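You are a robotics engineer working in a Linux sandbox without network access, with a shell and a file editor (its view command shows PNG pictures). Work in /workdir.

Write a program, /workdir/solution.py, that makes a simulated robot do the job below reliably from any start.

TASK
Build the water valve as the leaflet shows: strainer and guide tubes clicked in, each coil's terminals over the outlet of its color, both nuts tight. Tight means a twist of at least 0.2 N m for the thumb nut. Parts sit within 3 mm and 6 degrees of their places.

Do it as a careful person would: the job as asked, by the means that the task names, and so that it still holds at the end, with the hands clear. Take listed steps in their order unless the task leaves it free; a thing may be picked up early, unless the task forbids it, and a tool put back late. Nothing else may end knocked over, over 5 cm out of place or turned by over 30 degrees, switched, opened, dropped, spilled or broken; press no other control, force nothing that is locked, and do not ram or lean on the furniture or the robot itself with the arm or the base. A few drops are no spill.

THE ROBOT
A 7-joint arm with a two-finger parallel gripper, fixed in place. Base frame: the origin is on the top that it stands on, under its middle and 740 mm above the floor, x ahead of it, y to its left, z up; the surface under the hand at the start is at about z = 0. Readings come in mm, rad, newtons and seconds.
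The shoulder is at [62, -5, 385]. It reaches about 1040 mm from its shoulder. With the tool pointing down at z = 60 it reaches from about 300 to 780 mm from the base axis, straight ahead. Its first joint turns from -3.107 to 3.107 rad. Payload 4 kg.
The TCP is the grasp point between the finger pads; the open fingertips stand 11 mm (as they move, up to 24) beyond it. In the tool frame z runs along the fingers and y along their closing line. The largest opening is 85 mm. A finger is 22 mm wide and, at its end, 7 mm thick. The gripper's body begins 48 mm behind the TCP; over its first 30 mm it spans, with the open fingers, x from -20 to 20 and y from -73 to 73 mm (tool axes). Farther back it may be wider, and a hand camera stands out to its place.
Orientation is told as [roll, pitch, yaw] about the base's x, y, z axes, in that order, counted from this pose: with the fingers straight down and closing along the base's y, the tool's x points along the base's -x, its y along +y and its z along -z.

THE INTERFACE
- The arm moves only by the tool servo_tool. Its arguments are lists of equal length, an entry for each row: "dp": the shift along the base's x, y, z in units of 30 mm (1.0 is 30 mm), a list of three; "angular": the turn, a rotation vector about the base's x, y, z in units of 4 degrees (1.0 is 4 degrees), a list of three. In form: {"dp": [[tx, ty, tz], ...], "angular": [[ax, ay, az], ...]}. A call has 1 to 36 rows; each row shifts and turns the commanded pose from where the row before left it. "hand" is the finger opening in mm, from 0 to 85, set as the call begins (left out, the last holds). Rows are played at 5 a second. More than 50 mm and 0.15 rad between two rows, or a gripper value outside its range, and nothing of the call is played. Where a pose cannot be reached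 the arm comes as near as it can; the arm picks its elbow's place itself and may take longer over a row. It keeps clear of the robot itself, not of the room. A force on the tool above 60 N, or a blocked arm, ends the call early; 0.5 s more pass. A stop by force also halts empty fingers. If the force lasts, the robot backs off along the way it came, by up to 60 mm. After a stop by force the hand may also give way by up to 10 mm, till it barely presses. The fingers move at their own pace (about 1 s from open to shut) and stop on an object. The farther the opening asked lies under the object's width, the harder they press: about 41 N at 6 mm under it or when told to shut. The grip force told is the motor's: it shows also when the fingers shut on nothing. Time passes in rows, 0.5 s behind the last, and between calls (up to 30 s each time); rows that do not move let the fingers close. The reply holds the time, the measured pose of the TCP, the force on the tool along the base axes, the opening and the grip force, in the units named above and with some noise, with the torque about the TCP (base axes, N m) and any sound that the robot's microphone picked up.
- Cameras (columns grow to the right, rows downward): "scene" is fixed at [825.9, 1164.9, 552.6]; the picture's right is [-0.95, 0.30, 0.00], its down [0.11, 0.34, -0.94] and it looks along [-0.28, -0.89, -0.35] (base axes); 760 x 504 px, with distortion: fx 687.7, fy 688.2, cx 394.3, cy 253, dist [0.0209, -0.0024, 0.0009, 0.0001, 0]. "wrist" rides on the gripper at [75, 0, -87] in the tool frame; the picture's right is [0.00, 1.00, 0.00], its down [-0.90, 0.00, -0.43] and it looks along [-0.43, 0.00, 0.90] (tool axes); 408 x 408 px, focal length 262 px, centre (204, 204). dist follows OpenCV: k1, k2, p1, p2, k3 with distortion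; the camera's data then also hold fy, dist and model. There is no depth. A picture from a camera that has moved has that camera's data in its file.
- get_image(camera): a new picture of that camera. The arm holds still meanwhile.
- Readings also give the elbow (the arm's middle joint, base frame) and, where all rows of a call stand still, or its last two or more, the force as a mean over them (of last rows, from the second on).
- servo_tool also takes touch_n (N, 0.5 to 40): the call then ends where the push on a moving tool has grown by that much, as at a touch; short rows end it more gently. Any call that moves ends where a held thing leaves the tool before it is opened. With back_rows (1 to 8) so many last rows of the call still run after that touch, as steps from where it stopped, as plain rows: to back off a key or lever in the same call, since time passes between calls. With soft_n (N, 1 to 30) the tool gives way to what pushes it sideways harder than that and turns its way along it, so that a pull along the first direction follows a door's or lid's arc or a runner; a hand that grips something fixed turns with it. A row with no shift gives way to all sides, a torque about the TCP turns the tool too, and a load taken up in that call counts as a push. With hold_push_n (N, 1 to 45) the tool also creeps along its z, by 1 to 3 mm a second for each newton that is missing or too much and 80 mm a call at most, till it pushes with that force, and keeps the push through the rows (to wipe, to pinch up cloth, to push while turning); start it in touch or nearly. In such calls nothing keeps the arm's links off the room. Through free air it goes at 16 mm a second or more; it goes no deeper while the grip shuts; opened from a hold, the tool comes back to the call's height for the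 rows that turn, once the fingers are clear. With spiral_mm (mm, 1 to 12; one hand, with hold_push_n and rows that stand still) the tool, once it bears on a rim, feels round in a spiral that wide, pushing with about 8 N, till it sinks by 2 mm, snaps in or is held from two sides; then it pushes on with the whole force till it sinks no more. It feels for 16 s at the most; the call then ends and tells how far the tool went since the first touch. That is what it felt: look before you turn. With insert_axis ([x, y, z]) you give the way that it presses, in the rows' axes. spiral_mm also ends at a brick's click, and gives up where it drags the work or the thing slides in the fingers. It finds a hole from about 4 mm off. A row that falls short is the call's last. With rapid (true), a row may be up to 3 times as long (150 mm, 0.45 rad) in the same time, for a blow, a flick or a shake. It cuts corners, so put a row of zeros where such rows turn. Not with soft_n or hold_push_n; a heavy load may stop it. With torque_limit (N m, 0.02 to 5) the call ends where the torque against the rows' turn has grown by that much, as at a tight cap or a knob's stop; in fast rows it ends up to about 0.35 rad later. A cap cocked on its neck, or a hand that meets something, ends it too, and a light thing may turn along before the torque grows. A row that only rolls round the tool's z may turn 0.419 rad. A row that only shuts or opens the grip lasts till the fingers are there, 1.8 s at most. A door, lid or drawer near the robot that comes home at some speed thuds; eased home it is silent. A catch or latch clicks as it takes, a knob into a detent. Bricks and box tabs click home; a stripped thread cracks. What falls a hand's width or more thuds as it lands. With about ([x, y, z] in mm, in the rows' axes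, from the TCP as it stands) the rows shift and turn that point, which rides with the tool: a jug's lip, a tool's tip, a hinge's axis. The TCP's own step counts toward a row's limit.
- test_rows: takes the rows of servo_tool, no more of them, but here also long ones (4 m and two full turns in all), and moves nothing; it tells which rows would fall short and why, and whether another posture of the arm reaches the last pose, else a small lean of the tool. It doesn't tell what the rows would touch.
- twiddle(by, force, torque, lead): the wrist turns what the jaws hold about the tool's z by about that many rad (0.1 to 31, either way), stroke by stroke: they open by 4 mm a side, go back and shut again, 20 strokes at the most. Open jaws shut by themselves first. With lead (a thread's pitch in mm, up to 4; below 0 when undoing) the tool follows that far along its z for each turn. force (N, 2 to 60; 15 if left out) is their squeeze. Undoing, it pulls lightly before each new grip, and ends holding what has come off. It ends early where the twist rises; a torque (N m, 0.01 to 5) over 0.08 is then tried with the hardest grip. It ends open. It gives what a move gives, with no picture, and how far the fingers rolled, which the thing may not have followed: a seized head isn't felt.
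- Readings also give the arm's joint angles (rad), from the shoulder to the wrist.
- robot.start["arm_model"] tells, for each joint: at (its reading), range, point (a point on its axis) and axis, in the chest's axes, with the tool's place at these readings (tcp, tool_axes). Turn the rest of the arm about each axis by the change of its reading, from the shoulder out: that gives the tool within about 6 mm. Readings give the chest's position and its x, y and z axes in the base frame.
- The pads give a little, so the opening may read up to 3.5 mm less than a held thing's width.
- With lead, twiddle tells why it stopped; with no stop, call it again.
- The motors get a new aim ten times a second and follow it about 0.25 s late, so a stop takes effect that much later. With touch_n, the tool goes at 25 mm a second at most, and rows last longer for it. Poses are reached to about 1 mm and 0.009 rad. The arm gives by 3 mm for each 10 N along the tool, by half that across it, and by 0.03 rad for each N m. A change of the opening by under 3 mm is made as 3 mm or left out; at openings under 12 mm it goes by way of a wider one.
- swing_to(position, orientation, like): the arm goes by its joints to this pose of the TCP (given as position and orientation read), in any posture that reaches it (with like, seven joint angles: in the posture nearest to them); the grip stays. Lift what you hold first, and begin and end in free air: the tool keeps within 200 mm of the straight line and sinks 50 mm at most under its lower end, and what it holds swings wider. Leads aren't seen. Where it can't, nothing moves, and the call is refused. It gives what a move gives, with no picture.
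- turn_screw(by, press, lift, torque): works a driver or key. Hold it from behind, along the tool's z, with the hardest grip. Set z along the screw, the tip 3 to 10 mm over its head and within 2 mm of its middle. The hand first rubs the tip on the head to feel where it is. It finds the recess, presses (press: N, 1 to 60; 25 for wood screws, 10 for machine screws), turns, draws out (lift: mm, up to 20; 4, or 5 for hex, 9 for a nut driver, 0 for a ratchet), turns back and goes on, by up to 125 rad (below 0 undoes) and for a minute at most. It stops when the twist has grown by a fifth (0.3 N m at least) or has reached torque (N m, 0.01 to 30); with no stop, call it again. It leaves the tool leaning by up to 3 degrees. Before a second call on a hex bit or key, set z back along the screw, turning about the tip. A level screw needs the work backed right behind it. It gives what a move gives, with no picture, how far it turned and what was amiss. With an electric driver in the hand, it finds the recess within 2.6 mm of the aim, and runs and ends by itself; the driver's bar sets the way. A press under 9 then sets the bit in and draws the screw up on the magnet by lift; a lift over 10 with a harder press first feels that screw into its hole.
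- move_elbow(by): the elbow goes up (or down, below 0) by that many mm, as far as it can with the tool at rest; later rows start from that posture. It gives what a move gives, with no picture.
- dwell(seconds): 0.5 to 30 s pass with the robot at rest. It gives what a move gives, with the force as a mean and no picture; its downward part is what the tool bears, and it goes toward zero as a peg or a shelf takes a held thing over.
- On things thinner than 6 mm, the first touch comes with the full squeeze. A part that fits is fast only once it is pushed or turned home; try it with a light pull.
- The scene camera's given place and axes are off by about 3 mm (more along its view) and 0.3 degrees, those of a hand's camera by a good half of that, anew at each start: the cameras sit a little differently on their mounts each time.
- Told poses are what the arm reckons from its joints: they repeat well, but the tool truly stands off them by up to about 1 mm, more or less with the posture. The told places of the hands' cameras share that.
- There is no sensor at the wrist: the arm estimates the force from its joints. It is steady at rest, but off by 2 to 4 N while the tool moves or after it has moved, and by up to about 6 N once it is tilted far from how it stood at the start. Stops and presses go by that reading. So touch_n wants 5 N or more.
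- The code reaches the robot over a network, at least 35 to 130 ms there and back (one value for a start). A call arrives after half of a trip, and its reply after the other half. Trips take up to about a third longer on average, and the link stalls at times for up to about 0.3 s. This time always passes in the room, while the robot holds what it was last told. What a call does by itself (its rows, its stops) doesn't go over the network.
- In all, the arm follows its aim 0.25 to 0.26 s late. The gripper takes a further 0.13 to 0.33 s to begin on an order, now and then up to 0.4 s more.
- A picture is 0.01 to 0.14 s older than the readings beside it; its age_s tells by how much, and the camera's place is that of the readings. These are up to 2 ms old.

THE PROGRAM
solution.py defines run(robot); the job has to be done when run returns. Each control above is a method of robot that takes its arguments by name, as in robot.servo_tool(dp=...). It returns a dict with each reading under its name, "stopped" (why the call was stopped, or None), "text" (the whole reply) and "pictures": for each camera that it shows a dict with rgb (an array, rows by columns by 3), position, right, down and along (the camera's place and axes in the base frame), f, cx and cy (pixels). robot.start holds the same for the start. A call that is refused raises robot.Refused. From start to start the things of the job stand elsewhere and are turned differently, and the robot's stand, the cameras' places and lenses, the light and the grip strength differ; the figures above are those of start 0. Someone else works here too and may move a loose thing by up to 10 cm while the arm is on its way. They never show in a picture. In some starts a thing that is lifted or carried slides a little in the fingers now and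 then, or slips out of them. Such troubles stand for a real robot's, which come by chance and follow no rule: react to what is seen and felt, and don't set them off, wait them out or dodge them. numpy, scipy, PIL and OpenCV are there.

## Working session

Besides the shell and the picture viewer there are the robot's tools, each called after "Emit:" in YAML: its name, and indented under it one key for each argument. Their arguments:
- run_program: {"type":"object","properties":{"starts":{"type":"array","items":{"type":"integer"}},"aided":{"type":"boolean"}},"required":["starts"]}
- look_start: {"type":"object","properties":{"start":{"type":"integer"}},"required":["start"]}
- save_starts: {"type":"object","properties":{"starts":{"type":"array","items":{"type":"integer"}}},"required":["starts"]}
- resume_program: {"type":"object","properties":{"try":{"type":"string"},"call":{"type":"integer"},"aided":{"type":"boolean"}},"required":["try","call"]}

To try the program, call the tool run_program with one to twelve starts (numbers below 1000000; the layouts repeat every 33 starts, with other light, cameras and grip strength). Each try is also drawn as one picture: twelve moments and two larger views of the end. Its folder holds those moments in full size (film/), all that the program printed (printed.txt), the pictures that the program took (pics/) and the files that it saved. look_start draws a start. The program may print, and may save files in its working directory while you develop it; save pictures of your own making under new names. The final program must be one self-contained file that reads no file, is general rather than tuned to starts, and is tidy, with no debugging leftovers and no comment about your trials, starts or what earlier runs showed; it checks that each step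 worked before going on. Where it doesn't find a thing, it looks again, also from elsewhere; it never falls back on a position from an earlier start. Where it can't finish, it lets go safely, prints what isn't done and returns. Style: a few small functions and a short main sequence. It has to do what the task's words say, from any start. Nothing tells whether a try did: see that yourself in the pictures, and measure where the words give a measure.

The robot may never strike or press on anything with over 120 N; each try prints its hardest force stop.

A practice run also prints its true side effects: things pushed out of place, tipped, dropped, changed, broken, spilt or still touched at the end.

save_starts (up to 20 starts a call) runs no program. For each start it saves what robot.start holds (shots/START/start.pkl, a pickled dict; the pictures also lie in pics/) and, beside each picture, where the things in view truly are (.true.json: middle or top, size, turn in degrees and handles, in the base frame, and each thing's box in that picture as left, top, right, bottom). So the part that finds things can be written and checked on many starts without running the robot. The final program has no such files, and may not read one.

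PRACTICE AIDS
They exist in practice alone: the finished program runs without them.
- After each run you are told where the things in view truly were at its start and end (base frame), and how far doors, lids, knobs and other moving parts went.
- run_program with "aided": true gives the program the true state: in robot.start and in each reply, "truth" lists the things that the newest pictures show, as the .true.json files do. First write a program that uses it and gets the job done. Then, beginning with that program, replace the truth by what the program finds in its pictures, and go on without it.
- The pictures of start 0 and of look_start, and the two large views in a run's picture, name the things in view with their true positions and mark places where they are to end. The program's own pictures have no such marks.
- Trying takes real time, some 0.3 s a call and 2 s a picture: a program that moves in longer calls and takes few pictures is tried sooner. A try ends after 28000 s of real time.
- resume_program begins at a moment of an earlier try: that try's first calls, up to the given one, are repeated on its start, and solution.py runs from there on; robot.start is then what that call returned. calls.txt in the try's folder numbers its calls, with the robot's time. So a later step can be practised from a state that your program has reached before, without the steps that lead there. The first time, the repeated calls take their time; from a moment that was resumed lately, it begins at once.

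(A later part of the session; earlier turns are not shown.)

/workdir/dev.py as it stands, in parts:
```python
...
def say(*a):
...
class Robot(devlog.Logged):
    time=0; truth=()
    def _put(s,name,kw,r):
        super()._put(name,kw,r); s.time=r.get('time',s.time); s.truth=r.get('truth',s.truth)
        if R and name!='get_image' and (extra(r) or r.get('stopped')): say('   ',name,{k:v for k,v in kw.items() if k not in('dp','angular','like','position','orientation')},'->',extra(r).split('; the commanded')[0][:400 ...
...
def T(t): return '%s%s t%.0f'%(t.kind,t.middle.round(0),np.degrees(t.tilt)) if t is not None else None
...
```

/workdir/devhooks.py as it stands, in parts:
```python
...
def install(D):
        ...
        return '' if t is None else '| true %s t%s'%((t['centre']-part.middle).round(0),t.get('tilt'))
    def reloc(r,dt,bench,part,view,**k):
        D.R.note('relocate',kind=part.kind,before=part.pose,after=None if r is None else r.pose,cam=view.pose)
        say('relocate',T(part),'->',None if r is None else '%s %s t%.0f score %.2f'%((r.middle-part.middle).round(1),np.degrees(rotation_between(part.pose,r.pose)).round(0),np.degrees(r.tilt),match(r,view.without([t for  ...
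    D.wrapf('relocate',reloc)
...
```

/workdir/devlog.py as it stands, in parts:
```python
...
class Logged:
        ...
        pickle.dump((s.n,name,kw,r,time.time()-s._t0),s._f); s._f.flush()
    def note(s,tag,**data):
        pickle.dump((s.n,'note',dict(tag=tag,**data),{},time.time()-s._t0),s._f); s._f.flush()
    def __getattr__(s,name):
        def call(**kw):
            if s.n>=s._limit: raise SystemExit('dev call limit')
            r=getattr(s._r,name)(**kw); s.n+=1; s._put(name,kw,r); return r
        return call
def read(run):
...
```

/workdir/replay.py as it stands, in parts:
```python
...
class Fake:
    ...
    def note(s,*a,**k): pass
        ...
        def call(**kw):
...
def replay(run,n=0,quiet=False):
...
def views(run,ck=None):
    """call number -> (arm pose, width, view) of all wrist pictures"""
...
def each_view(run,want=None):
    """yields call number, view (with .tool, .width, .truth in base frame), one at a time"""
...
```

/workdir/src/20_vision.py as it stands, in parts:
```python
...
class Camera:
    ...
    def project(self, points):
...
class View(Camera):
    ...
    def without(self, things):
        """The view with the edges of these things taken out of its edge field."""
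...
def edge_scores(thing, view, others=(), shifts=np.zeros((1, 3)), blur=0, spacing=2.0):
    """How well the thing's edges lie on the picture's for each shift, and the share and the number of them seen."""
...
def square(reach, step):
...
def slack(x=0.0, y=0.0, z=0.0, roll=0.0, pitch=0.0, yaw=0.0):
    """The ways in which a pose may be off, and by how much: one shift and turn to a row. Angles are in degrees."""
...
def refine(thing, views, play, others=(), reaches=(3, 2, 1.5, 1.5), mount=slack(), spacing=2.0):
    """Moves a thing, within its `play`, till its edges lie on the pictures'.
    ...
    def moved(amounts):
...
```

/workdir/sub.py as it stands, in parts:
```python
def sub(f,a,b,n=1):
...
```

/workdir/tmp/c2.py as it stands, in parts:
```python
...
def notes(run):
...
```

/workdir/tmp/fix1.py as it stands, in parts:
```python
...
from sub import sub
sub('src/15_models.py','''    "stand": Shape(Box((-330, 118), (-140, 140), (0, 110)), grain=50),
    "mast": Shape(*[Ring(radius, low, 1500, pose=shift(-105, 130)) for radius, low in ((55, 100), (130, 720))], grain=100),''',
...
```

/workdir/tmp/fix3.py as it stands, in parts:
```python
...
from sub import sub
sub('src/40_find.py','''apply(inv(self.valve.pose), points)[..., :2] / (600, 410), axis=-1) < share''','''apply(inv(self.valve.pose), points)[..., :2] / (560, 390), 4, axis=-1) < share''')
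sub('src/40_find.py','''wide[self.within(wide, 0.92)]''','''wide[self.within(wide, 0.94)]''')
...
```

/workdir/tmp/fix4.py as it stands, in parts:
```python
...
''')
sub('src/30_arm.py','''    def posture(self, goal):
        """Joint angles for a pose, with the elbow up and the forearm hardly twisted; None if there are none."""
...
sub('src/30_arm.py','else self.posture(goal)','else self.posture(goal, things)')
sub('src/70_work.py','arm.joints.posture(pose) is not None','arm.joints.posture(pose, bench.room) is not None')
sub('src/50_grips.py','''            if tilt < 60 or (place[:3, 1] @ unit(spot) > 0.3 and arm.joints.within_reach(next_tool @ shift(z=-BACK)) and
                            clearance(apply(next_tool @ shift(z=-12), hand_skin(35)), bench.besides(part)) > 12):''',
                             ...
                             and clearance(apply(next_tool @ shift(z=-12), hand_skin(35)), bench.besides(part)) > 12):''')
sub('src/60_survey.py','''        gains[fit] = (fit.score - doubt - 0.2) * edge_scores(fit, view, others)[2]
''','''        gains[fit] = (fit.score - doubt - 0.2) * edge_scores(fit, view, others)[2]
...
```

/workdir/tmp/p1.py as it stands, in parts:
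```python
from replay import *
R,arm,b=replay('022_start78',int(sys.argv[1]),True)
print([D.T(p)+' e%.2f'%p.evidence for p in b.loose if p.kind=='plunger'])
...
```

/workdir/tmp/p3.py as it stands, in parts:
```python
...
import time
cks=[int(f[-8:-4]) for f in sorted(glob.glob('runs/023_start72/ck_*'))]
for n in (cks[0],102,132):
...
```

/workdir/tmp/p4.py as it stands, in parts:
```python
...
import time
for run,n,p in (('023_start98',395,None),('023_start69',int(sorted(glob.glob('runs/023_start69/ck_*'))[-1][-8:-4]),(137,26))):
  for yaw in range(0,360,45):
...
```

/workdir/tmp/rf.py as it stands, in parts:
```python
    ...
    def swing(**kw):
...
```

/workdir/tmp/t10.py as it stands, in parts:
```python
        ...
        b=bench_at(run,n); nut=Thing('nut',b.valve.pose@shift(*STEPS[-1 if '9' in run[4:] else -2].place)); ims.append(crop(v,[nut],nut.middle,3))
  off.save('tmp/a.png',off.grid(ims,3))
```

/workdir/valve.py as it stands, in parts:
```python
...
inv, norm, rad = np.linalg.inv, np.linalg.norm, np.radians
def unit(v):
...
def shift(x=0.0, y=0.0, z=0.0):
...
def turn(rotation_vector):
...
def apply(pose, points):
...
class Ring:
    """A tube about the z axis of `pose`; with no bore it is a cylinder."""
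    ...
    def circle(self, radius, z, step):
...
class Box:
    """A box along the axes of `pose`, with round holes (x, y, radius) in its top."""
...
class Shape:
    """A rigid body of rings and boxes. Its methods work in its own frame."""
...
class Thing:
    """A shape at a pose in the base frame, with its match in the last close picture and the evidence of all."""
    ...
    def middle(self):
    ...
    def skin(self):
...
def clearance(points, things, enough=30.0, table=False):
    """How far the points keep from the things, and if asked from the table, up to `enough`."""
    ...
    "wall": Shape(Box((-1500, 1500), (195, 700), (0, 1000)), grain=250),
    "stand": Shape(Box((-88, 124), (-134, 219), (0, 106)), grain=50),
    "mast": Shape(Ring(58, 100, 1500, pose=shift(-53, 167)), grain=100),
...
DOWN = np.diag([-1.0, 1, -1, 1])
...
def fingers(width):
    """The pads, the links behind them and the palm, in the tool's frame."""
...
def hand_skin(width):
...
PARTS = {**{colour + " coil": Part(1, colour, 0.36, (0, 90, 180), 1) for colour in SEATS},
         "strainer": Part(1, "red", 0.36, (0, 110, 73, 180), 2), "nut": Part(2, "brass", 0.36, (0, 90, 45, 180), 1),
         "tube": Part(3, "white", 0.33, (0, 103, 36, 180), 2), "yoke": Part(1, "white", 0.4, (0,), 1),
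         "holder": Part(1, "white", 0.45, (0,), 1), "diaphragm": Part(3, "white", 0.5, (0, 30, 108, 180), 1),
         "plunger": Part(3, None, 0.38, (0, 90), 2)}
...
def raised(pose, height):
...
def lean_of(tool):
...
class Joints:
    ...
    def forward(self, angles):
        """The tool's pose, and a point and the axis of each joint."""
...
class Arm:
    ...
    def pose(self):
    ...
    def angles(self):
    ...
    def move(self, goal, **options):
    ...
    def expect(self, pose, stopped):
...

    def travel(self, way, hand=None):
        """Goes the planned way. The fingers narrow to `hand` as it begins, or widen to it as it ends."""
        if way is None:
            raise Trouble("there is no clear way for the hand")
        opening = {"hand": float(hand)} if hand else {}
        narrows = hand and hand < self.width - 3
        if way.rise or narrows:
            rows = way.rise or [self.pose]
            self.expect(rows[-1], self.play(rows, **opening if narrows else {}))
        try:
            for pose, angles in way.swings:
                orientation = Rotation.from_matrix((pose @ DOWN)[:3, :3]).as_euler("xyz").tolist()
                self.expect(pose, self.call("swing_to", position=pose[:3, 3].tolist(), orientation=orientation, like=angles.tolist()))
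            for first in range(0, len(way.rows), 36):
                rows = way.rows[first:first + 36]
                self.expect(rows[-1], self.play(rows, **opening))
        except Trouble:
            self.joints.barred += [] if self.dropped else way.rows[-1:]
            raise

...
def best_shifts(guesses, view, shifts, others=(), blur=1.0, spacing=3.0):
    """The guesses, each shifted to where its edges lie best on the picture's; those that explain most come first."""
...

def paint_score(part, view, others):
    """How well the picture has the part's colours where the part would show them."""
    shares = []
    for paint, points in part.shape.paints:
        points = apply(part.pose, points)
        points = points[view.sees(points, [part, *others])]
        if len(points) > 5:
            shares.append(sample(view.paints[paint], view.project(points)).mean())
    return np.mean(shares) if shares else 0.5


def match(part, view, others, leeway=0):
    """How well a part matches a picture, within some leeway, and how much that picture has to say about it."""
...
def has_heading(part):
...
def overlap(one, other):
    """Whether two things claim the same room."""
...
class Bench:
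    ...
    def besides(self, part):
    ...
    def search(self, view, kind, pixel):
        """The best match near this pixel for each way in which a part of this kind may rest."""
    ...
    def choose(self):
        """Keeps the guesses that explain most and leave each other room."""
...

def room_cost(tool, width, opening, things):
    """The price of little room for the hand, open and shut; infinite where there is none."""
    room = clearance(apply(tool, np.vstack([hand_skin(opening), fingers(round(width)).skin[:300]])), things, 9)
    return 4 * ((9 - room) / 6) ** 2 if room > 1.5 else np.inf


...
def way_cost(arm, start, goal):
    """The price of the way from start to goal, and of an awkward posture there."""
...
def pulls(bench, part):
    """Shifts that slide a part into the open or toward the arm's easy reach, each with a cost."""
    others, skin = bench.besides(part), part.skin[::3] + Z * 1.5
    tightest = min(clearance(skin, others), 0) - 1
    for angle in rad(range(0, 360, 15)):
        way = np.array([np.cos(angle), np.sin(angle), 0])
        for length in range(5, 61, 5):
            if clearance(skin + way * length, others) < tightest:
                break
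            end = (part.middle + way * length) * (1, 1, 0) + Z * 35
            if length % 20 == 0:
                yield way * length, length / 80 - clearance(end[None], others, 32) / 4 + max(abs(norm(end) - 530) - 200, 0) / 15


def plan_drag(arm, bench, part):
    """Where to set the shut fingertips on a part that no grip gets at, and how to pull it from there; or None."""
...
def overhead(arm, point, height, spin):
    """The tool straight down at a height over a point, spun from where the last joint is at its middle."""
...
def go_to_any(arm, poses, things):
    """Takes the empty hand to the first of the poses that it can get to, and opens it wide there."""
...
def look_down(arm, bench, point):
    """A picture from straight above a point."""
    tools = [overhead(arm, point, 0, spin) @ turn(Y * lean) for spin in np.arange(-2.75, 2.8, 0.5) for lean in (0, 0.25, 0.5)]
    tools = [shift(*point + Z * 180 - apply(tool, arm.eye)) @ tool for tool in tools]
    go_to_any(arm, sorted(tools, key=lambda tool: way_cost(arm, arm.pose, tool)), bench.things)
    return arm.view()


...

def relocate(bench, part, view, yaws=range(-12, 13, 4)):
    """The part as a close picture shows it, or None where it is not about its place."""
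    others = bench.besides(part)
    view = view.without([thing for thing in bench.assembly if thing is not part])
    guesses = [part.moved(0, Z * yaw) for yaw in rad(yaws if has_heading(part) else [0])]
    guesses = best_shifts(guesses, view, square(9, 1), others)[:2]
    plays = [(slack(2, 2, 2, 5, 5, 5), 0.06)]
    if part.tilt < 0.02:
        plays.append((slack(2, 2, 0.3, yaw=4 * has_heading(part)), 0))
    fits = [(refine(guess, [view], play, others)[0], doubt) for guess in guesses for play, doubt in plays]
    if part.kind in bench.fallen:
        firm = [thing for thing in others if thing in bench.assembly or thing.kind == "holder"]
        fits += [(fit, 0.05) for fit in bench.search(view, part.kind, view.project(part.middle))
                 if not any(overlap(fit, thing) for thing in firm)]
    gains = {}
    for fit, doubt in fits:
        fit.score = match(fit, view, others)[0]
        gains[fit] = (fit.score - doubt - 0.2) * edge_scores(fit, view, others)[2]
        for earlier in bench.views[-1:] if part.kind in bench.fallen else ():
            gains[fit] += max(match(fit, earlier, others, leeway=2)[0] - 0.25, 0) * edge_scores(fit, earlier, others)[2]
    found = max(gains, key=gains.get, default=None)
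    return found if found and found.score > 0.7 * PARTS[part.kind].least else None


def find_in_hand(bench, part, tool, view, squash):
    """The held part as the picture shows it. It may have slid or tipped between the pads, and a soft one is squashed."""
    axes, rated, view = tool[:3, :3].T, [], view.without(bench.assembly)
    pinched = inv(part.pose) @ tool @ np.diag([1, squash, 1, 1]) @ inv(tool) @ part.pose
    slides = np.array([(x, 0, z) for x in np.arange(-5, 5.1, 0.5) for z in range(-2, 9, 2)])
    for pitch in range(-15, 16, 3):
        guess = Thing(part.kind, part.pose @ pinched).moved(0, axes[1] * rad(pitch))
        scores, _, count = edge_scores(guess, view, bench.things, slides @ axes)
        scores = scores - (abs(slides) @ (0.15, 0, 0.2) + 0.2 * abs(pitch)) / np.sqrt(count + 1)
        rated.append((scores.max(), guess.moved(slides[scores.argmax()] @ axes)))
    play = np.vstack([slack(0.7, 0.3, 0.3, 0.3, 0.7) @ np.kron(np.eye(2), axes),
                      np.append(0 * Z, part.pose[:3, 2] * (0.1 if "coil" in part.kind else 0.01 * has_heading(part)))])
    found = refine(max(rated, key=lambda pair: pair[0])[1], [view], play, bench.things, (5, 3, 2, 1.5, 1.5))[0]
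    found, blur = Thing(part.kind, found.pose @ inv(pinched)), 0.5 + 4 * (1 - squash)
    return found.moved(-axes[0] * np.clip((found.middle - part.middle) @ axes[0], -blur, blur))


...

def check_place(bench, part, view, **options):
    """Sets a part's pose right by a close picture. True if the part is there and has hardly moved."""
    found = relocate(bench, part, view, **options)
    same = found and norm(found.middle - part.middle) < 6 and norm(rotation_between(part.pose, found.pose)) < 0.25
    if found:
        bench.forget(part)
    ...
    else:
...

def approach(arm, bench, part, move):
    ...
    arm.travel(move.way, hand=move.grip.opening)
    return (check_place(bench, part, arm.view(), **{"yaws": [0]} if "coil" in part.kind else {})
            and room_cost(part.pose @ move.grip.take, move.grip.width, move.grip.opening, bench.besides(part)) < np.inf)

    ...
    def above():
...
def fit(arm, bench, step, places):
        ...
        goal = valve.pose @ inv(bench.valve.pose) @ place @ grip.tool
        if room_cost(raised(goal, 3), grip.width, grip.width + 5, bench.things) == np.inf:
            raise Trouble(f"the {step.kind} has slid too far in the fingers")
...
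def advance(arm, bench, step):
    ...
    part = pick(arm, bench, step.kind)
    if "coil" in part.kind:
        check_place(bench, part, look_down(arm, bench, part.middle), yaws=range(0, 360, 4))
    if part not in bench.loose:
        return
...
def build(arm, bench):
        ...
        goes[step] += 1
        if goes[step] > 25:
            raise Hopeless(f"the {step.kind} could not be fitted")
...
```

```bash
cd /workdir; export PYTHONPATH=$PYTHONPATH:tmp; cp old/solution_dev.py solution.py; cat > tmp/p7.py <<'E'
from replay import *
tiles=[]
for run,lo,hi in (('023_start72',150,302),('022_start78',124,200),('022_start85',1,400),('018_start48',1,400),('023_start78',100,330)):
    L=devlog.read(run); notes={n:kw for n,name,kw,r,t in L if name=='note' and kw['tag']=='relocate' and kw['kind']=='plunger' and kw['after'] is not None and lo<=n<=hi}; del L
    out=[]
    for n,v in each_view(run,set(notes)):
        p=Thing('plunger',notes[n]['after'])
        if p.tilt<1: continue
        if p.pose[:3,2]@(1,.3,0)<0: p=p.moved(0,Z*np.pi); chosen='B'
        else: chosen='A'
        w=v.without([v.valve]); res=[]
        for q in (p,p.moved(0,Z*np.pi)):
            g=best_shifts([q],w,square(4,.5),[v.valve]); 
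            if not g: res.append((0,0,0)); continue
            f=refine(g[0],[w],slack(2,2,2,5,5,5),[v.valve])[0]; res.append((edge_scores(f,w,[v.valve])[0][0],paint_score(f,w,[v.valve]),match(f,w,[v.valve])[0]))
        out.append('%d%s e%.2f/%.2f p%.2f/%.2f m%.2f/%.2f'%(n,chosen,res[0][0],res[1][0],res[0][1],res[1][1],res[0][2],res[1][2]))
        if len(tiles)<24 and (run!='023_start72' or n%2):
            c=v.project(p.middle); im=cv2.getRectSubPix(v.rgb,(90,90),tuple(map(float,c))); im=cv2.resize(im,None,fx=2,fy=2,interpolation=cv2.INTER_CUBIC); im=(255*np.clip(im/255,0,1)**.7).astype(np.uint8)
            e=(v.project(apply(p.pose,Z*-6))-c+44.5)*2; cv2.circle(im,tuple(map(int,e)),3,(255,0,0),-1); cv2.putText(im,run[-2:]+':%d'%n,(2,12),0,.45,(255,255,0)); tiles.append(im)
    print(run,*out,sep='\n  ')
while len(tiles)%6: tiles.append(tiles[0]*0)
cv2.imwrite('tmp/a.png',np.vstack([np.hstack(tiles[i:i+6]) for i in range(0,len(tiles),6)])[...,::-1])
E
python tmp/p7.py
```

```text
023_start72
  150A e0.58/0.53 p0.81/0.60 m0.58/0.53
  154A e0.59/0.52 p0.79/0.60 m0.59/0.52
  184A e0.48/0.45 p0.82/0.61 m0.48/0.45
  188A e0.61/0.59 p0.76/0.51 m0.61/0.53
  199B e0.60/0.61 p0.83/0.49 m0.60/0.53
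  210B e0.56/0.64 p0.72/0.49 m0.56/0.55
  221A e0.62/0.65 p0.65/0.49 m0.62/0.56
  225A e0.58/0.57 p0.71/0.49 m0.58/0.50
  236A e0.59/0.55 p0.49/0.13 m0.51/0.25
  241A e0.51/0.46 p0.60/0.67 m0.51/0.46
  252A e0.57/0.52 p0.17/0.30 m0.29/0.34
  260A e0.53/0.51 p0.34/0.51 m0.37/0.45
  264A e0.61/0.57 p0.20/0.29 m0.33/0.37
  272A e0.47/0.43 p0.35/0.48 m0.33/0.37
  276A e0.60/0.56 p0.16/0.40 m0.29/0.43
  284A e0.57/0.49 p0.37/0.41 m0.41/0.39
  301B e0.64/0.61 p0.32/0.59 m0.43/0.60
022_start78
  124B e0.59/0.55 p0.46/0.97 m0.49/0.55
  144B e0.57/0.65 p0.44/0.45 m0.47/0.54
  148B e0.56/0.65 p0.47/0.42 m0.48/0.52
  164B e0.55/0.66 p0.46/0.47 m0.46/0.56
  168B e0.57/0.66 p0.47/0.42 m0.49/0.52
  180B e0.56/0.65 p0.46/0.43 m0.47/0.52
  196B e0.56/0.65 p0.24/0.47 m0.32/0.55
  200B e0.55/0.63 p0.46/0.42 m0.46/0.50
022_start85
  163A e0.51/0.42 p0.37/0.41 m0.37/0.33
  212B e0.59/0.70 p0.71/0.31 m0.59/0.47
018_start48
  101A e0.68/0.70 p0.94/0.22 m0.68/0.39
  111A e0.60/0.66 p0.26/0.51 m0.37/0.59
023_start78
  263B e0.53/0.51 p0.52/0.99 m0.48/0.51
  275B e0.56/0.56 p0.40/0.36 m0.43/0.40
```

View /workdir/tmp/a.png

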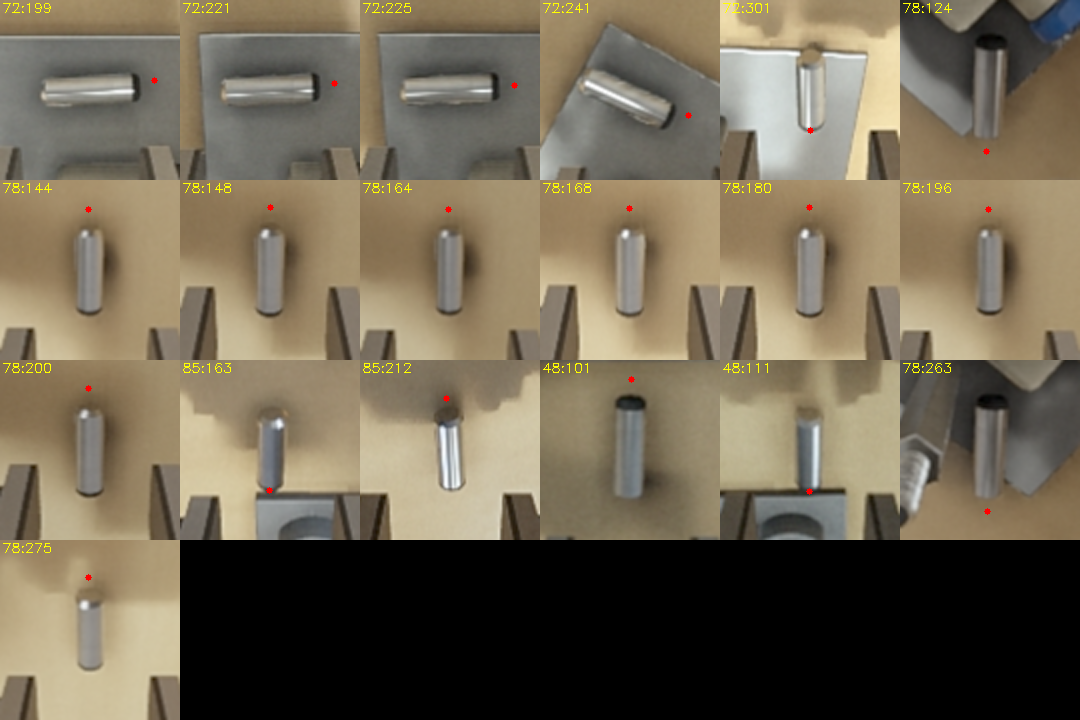

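```bash
cd /workdir; export PYTHONPATH=$PYTHONPATH:tmp; cat > tmp/fix5.py <<'E'
import sys; sys.path.insert(0,'/workdir')
from sub import sub
sub('src/15_models.py','Shape(Box((-88, 124), (-134, 219), (0, 106)), grain=50)','Shape(Box((-88, 124), (-134, 219), (68, 106)), Ring(108, 0, 68), grain=50)')
# plunger on its side
sub('src/40_find.py','''def paint_score(part, view, others):
    """How well the picture has the part's colours where the part would show them."""
    shares = []
    for paint, points in part.shape.paints:''','''def toppled(part):
    """Whether it is a plunger on its side. Its bright end then mirrors the table, and only the black tip tells its way."""
    return part.kind == "plunger" and part.tilt > 1


def paint_score(part, view, others):
    """How well the picture has the part's colours where the part would show them."""
    shares = []
    for paint, points in part.shape.paints[:1 if toppled(part) else None]:''')
sub('src/40_find.py','if shares else 0.5','if shares else 0.3')
sub('src/60_survey.py','''    """A picture from straight above a point."""
    tools = [overhead(arm, point, 0, spin) @ turn(Y * lean) for spin in np.arange(-2.75, 2.8, 0.5) for lean in (0, 0.25, 0.5)]
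    tools = [shift(*point + Z * 180 - apply(tool, arm.eye)) @ tool for tool in tools]
    go_to_any(arm, sorted(tools, key=lambda tool: way_cost(arm, arm.pose, tool)), bench.things)
''','''    """A picture of a point from as nearly straight above as the arm can get."""
    tools = [overhead(arm, point, 0, spin) @ turn(Y * lean) for spin in np.arange(-2.75, 2.8, 0.5) for lean in (0, 0.25, 0.5)]
    tools = sorted((shift(*Z * 180 - apply(tool, arm.eye)) @ tool for tool in tools),
                   key=lambda tool: way_cost(arm, arm.pose, shift(*point) @ tool))
    slants = [turn(unit(np.cross(Z, point)) * angle) for angle in (0, 0.25, -0.25, 0.5, -0.5, 0.8)]
    go_to_any(arm, [shift(*point) @ slant @ tool for slant in slants for tool in tools], bench.things)
''')
s=open('src/60_survey.py').read(); a=s.index('def relocate'); b=s.index('def find_in_hand')
s=s[:a]+'''def relocate(bench, part, view, from_above=False):
    """The part as a close picture shows it, or None where it is not about its place. Headings are told from above."""
    others = bench.besides(part)
    view = view.without([thing for thing in bench.assembly if thing is not part])
    yaws = range(0, 360, 4) if from_above else [0] if "coil" in part.kind and part in bench.loose else range(-12, 13, 4)
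    guesses = [part.moved(0, Z * yaw) for yaw in rad(yaws if has_heading(part) else [0])]
    guesses = best_shifts(guesses, view, square(9, 1), others)[:2]
    plays = [(slack(2, 2, 2, 5, 5, 5), 0.06)]
    if part.tilt < 0.02:
        plays.append((slack(2, 2, 0.3, yaw=4 * has_heading(part)), 0))
    fits = [(refine(guess, [view], play, others)[0], doubt) for guess in guesses for play, doubt in plays]
    open_minded = from_above if part.kind == "plunger" else part.kind in bench.fallen
    if open_minded:
        firm = [thing for thing in others if thing in bench.assembly or thing.kind == "holder"]
        fits += [(fit, 0.05) for fit in bench.search(view, part.kind, view.project(part.middle))
                 if not any(overlap(fit, thing) for thing in firm)]
        fits += [(refine(fit.moved(0, Z * np.pi), [view], slack(2, 2, yaw=4), others)[0], doubt)
                 for fit, doubt in fits if toppled(fit)]
    gains = {}
    for fit, doubt in fits:
        fit.score = match(fit, view, others)[0]
        gains[fit] = (fit.score - doubt - 0.2) * edge_scores(fit, view, others)[2]
        for earlier in bench.views[-1:] if open_minded and part.kind != "plunger" else ():
            gains[fit] += max(match(fit, earlier, others, leeway=2)[0] - 0.25, 0) * edge_scores(fit, earlier, others)[2]
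    found = max(gains, key=gains.get, default=None)
    return found if found and found.score > 0.7 * PARTS[part.kind].least else None


'''+s[b:]
open('src/60_survey.py','w').write(s)
sub('src/70_work.py','def check_place(bench, part, view, **options):','def check_place(bench, part, view, from_above=False):')
sub('src/70_work.py','relocate(bench, part, view, **options)','relocate(bench, part, view, from_above)')
sub('src/70_work.py','''    return (check_place(bench, part, arm.view(), **{"yaws": [0]} if "coil" in part.kind else {})
            and room_cost(part.pose @ move.grip.take, move.grip.width, move.grip.opening, bench.besides(part)) < np.inf)''',
'''    return (check_place(bench, part, arm.view())
            and hand_room(part.pose @ move.grip.take, move.grip.width, move.grip.opening, bench.besides(part)) > 0.3)''')
sub('src/70_work.py','''room_cost(raised(goal, 3), grip.width, grip.width + 5, bench.things) == np.inf''','''hand_room(raised(goal, 3), grip.width, grip.width + 5, bench.things) < 0.3''')
sub('src/70_work.py','''    if "coil" in part.kind:
        check_place(bench, part, look_down(arm, bench, part.middle), yaws=range(0, 360, 4))
''','''    if "coil" in part.kind or part.kind in bench.fallen or toppled(part):
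        with contextlib.suppress(Trouble):
            check_place(bench, part, look_down(arm, bench, part.middle), from_above=True)
''')
sub('src/70_work.py','goes[step] > 25','goes[step] > 40')
sub('src/50_grips.py','''def room_cost(tool, width, opening, things):
    """The price of little room for the hand, open and shut; infinite where there is none."""
    room = clearance(apply(tool, np.vstack([hand_skin(opening), fingers(round(width)).skin[:300]])), things, 9)
''','''def hand_room(tool, width, opening, things):
    """How far the hand keeps from the things, open and shut, as far as it matters."""
    return clearance(apply(tool, np.vstack([hand_skin(opening), fingers(round(width)).skin[:300]])), things, 9)


def room_cost(tool, width, opening, things):
    """The price of little room for the hand; infinite where there is none."""
    room = hand_room(tool, width, opening, things)
''')
sub('src/50_grips.py','''            end = (part.middle + way * length) * (1, 1, 0) + Z * 35
            if length % 20 == 0:
                yield way * length, length / 80 - clearance(end[None], others, 32) / 4 + max(abs(norm(end) - 530) - 200, 0) / 15
''','''            if length % 20 == 0:
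                end = (part.middle + way * length) * (1, 1, 0)
                room = clearance(end[None] + Z * 35, others, 32) / 5 + clearance(end[None] + Z * 70, others, 70) / 15
                yield way * length, max(abs(norm(end) - 530) - 200, 0) / 15 - room - length / 80
''')
sub('src/30_arm.py','''    def travel(self, way, hand=None):''','''    def swing(self, pose, angles, splits=2):
        """Goes by the joints to a pose with this posture, in shorter legs where a long one is refused."""
        orientation = Rotation.from_matrix((pose @ DOWN)[:3, :3]).as_euler("xyz").tolist()
        try:
            self.expect(pose, self.call("swing_to", position=pose[:3, 3].tolist(), orientation=orientation, like=angles.tolist()))
        except Trouble as trouble:
            if not splits or not isinstance(trouble.__cause__, self.robot.Refused):
                raise
            halfway = (self.angles + angles) / 2
            self.swing(self.joints.forward(halfway)[0], halfway, splits - 1)
            self.swing(pose, angles, splits - 1)

    def travel(self, way, hand=None):''')
sub('src/30_arm.py','''                orientation = Rotation.from_matrix((pose @ DOWN)[:3, :3]).as_euler("xyz").tolist()
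                self.expect(pose, self.call("swing_to", position=pose[:3, 3].tolist(), orientation=orientation, like=angles.tolist()))
            for first''','''                self.swing(pose, angles)
            for first''')
sub('devhooks.py','def reloc(r,dt,bench,part,view,**k):','def reloc(r,dt,bench,part,view,above=False):')
sub('devhooks.py',"say('relocate',T(part)","say('relocate'+'^'*above,T(part)")
sub('devlog.py',"            r=getattr(s._r,name)(**kw); s.n+=1","            try: r=getattr(s._r,name)(**kw)\n            except s.Refused:\n                s.note('refused',name=name,kw=kw); s.refused(name); raise\n            s.n+=1")
sub('devlog.py',"    def note(s,tag","    def refused(s,name): pass\n    def note(s,tag")
sub('dev.py',"    time=0; truth=()\n","    time=0; truth=()\n    def refused(s,name): say('REFUSED',name)\n")
E
python tmp/fix5.py; ./build.sh; python tmp/undef.py valve.py | grep -v "unused local"
cat > tmp/p8.py <<'E'
from replay import *
# plunger direction from above
run='023_start72'; L=devlog.read(run); notes={n:kw for n,name,kw,r,t in L if name=='note' and kw['tag']=='relocate' and kw['kind']=='plunger' and kw['after'] is not None and 150<=n<=241}; del L
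R,arm,b=replay(run,151,True); b.guesses=[g for g in b.guesses if g.kind!='plunger']; b.choose()
for n,v in each_view(run,set(notes)):
    p=Thing('plunger',notes[n]['after']); out=[]
    for q in (p,p.moved(0,Z*np.pi),Thing('plunger',shift(*p.middle[:2]+(6,0),3))):
        f=relocate(b,q,v,True); out.append(f and (f.pose[:3,2].round(1).tolist(),round(f.score,2)))
    print(n,out)
# look_down poses near the stand and far away
R,arm,b=replay('023_start98',395,True)
arm.travel=lambda way,hand=None: print(way and ((way.rows[-1][:3,3]).round(),np.degrees(lean_of(way.rows[-1])).round(),(apply(way.rows[-1],arm.eye)-P).round())); arm.view=lambda:None
for P in np.array([(146,-13,14),(137,26,14),(125,100,14),(67,-160,14),(150,200,14),(16,578,17),(878,-387,9),(-116,-457,14)]): print(P,end=' '); look_down(arm,b,P)
E
python tmp/p8.py
```

```text
undefined DEV in seat
undefined DEV in turn_by_strokes
undefined DEV in tighten
undefined DEV in build
unused globals {'coil_shape', 'run'}
150 [([1.0, 0.0, 0.0], np.float64(0.59)), ([1.0, 0.0, 0.0], np.float64(0.59)), ([1.0, 0.1, 0.0], np.float64(0.58))]
154 [([1.0, 0.0, 0.0], np.float64(0.59)), ([1.0, 0.0, 0.0], np.float64(0.59)), ([1.0, 0.1, 0.0], np.float64(0.59))]
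164 [([-0.1, -0.0, 1.0], np.float64(0.31)), None, ([-0.0, -0.0, 1.0], np.float64(0.29))]
184 [([1.0, 0.1, 0.0], np.float64(0.53)), ([1.0, 0.1, 0.0], np.float64(0.53)), ([0.0, 0.0, 1.0], np.float64(0.47))]
188 [([1.0, 0.1, -0.0], np.float64(0.61)), ([1.0, 0.1, -0.0], np.float64(0.61)), ([1.0, 0.0, 0.0], np.float64(0.53))]
199 [([1.0, 0.1, 0.0], np.float64(0.58)), ([1.0, 0.1, 0.0], np.float64(0.58)), ([1.0, 0.0, 0.0], np.float64(0.41))]
210 [([1.0, 0.1, 0.0], np.float64(0.56)), ([1.0, 0.1, 0.0], np.float64(0.56)), ([1.0, -0.0, 0.0], np.float64(0.45))]
221 [([1.0, 0.1, 0.0], np.float64(0.6)), ([1.0, 0.1, 0.0], np.float64(0.6)), ([1.0, 0.1, 0.0], np.float64(0.61))]
225 [([1.0, 0.1, -0.0], np.float64(0.58)), ([1.0, 0.1, -0.0], np.float64(0.58)), ([1.0, 0.0, 0.0], np.float64(0.54))]
236 [([1.0, 0.0, -0.0], np.float64(0.59)), ([1.0, 0.0, -0.0], np.float64(0.59)), ([1.0, 0.0, 0.0], np.float64(0.58))]
241 [([1.0, 0.1, 0.0], np.float64(0.47)), ([1.0, 0.1, 0.0], np.float64(0.47)), ([1.0, 0.1, 0.0], np.float64(0.47))]
[146 -13  14] (array([231., -53.,  87.]), np.float64(14.0), array([ 44.,  -4., 174.]))
[137  26  14] (array([232.,  25.,  85.]), np.float64(14.0), array([ 44.,   8., 174.]))
[125 100  14] (array([212.,  85.,  95.]), np.float64(14.0), array([ 35.,  28., 174.]))
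[  67 -160   14] (array([ 150., -190.,   94.]), np.float64(14.0), array([ 17., -41., 174.]))
[150 200  14] (array([223., 220., 106.]), np.float64(0.0), array([  0.,   0., 180.]))
[ 16 578  17] (array([ 41., 507., 109.]), np.float64(0.0), array([  0.,   0., 180.]))
[ 878 -387    9] None
[-116 -457   14] (array([ -73., -395.,  106.]), np.float64(0.0), array([ -0.,   0., 180.]))
```

```bash
cd /workdir; export PYTHONPATH=$PYTHONPATH:tmp; (timeout 560 python tmp/sv.py 022_start85 018_start48 023_start72 023_start69 023_start74 023_start83 023_start86 023_start98 > tmp/o1 2>&1 & timeout 560 python tmp/sv.py 023_start78 023_start66 023_start77 023_start79 023_start88 023_start70 022_start94 022_start93 > tmp/o2 2>&1; wait); cat tmp/o1 tmp/o2 | cut -c1-260
```

```text
022_start85 10 views 24s unseen 74.0 ['off blue coil [-6. -1. -0.]', 'off green coil [-5.  2. -0.]', 'off brown coil [-2. -4. -0.]']
018_start48 10 views 33s unseen 66.5 []
023_start72 11 views 34s unseen 43.0 []
023_start69 9 views 24s unseen 65.8 ['MISS guide tube [-180.  129.   12.]']
023_start74 11 views 27s unseen 52.8 []
023_start83 12 views 46s unseen 35.7 []
023_start86 10 views 37s unseen 59.7 ['off blue coil [ 0. -5. -0.]', 'off green coil [-4.  2. -0.]']
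023_start98 15 views 34s unseen 37.0 ['weak valve plunger 0.03']
023_start78 10 views 24s unseen 56.5 []
023_start66 10 views 39s unseen 63.1 []
023_start77 10 views 32s unseen 59.3 ['off brown coil [-1.  5. -0.]']
023_start79 15 views 22s unseen 28.4 ['weak guide tube 0.06']
023_start88 10 views 31s unseen 78.5 []
023_start70 12 views 30s unseen 37.3 ['off green coil [-4. -3. -0.]']
022_start94 10 views 35s unseen 73.1 []
022_start93 11 views 24s unseen 50.4 ['off green coil [-5.  3. -0.]', 'off brown coil [ 4.  3. -0.]']
```

```bash
cd /workdir && ls && wc -l src/*.py && cat solution.py && cat build.sh
```

```text
__pycache__
build.sh
dev.py
devhooks.py
devlib.py
devlog.py
meas.py
off.py
offv.py
old
pics
replay.py
runs
shots
solution.py
src
start0
sub.py
tmp
tools_montage.py
valve.py
  224 src/10_geometry.py
  110 src/15_models.py
  203 src/20_vision.py
  290 src/30_arm.py
  248 src/40_find.py
  236 src/50_grips.py
  152 src/60_survey.py
  323 src/70_work.py
   26 src/80_main.py
 1812 total
import sys; sys.path.insert(0,'/workdir')
import dev as D, valve as M, traceback, json
from valve import *
CHANCE=0
def run(robot):
    S=D.resumed(robot); robot=D.begin(robot,1500)
    if S: robot.start=D.with_model(robot.start,S)
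    if CHANCE: D.rng=np.random.default_rng(int(robot.start['position'][0]*10)); D.drops={}; D.chance=CHANCE
    arm=Arm(robot); bench=None
    try:
        try:
            if S: bench=D.restore(S,arm)
            else:
                bench=M.set_up(arm); D.say('offset',arm.offset[:3,3],np.degrees(rotation_between(np.eye(4),arm.offset)).round(2))
                M.survey(arm,bench,lambda gain:all_found(bench,gain))
                D.say('found',[D.T(t)+' e%.2f'%t.evidence for t in bench.loose])
            M.build(arm,bench)
        except (Trouble,Hopeless) as e: print(repr(e)); D.say('END',repr(e))
        M.withdraw(arm,bench); print('left',len(open_steps(bench)) if bench else 99); D.say('DONE')
    except Exception as e:
        print(repr(e)); traceback.print_exc(file=D.F)
#!/bin/bash
cd /workdir; cat src/[0-9]*.py > valve.py
```

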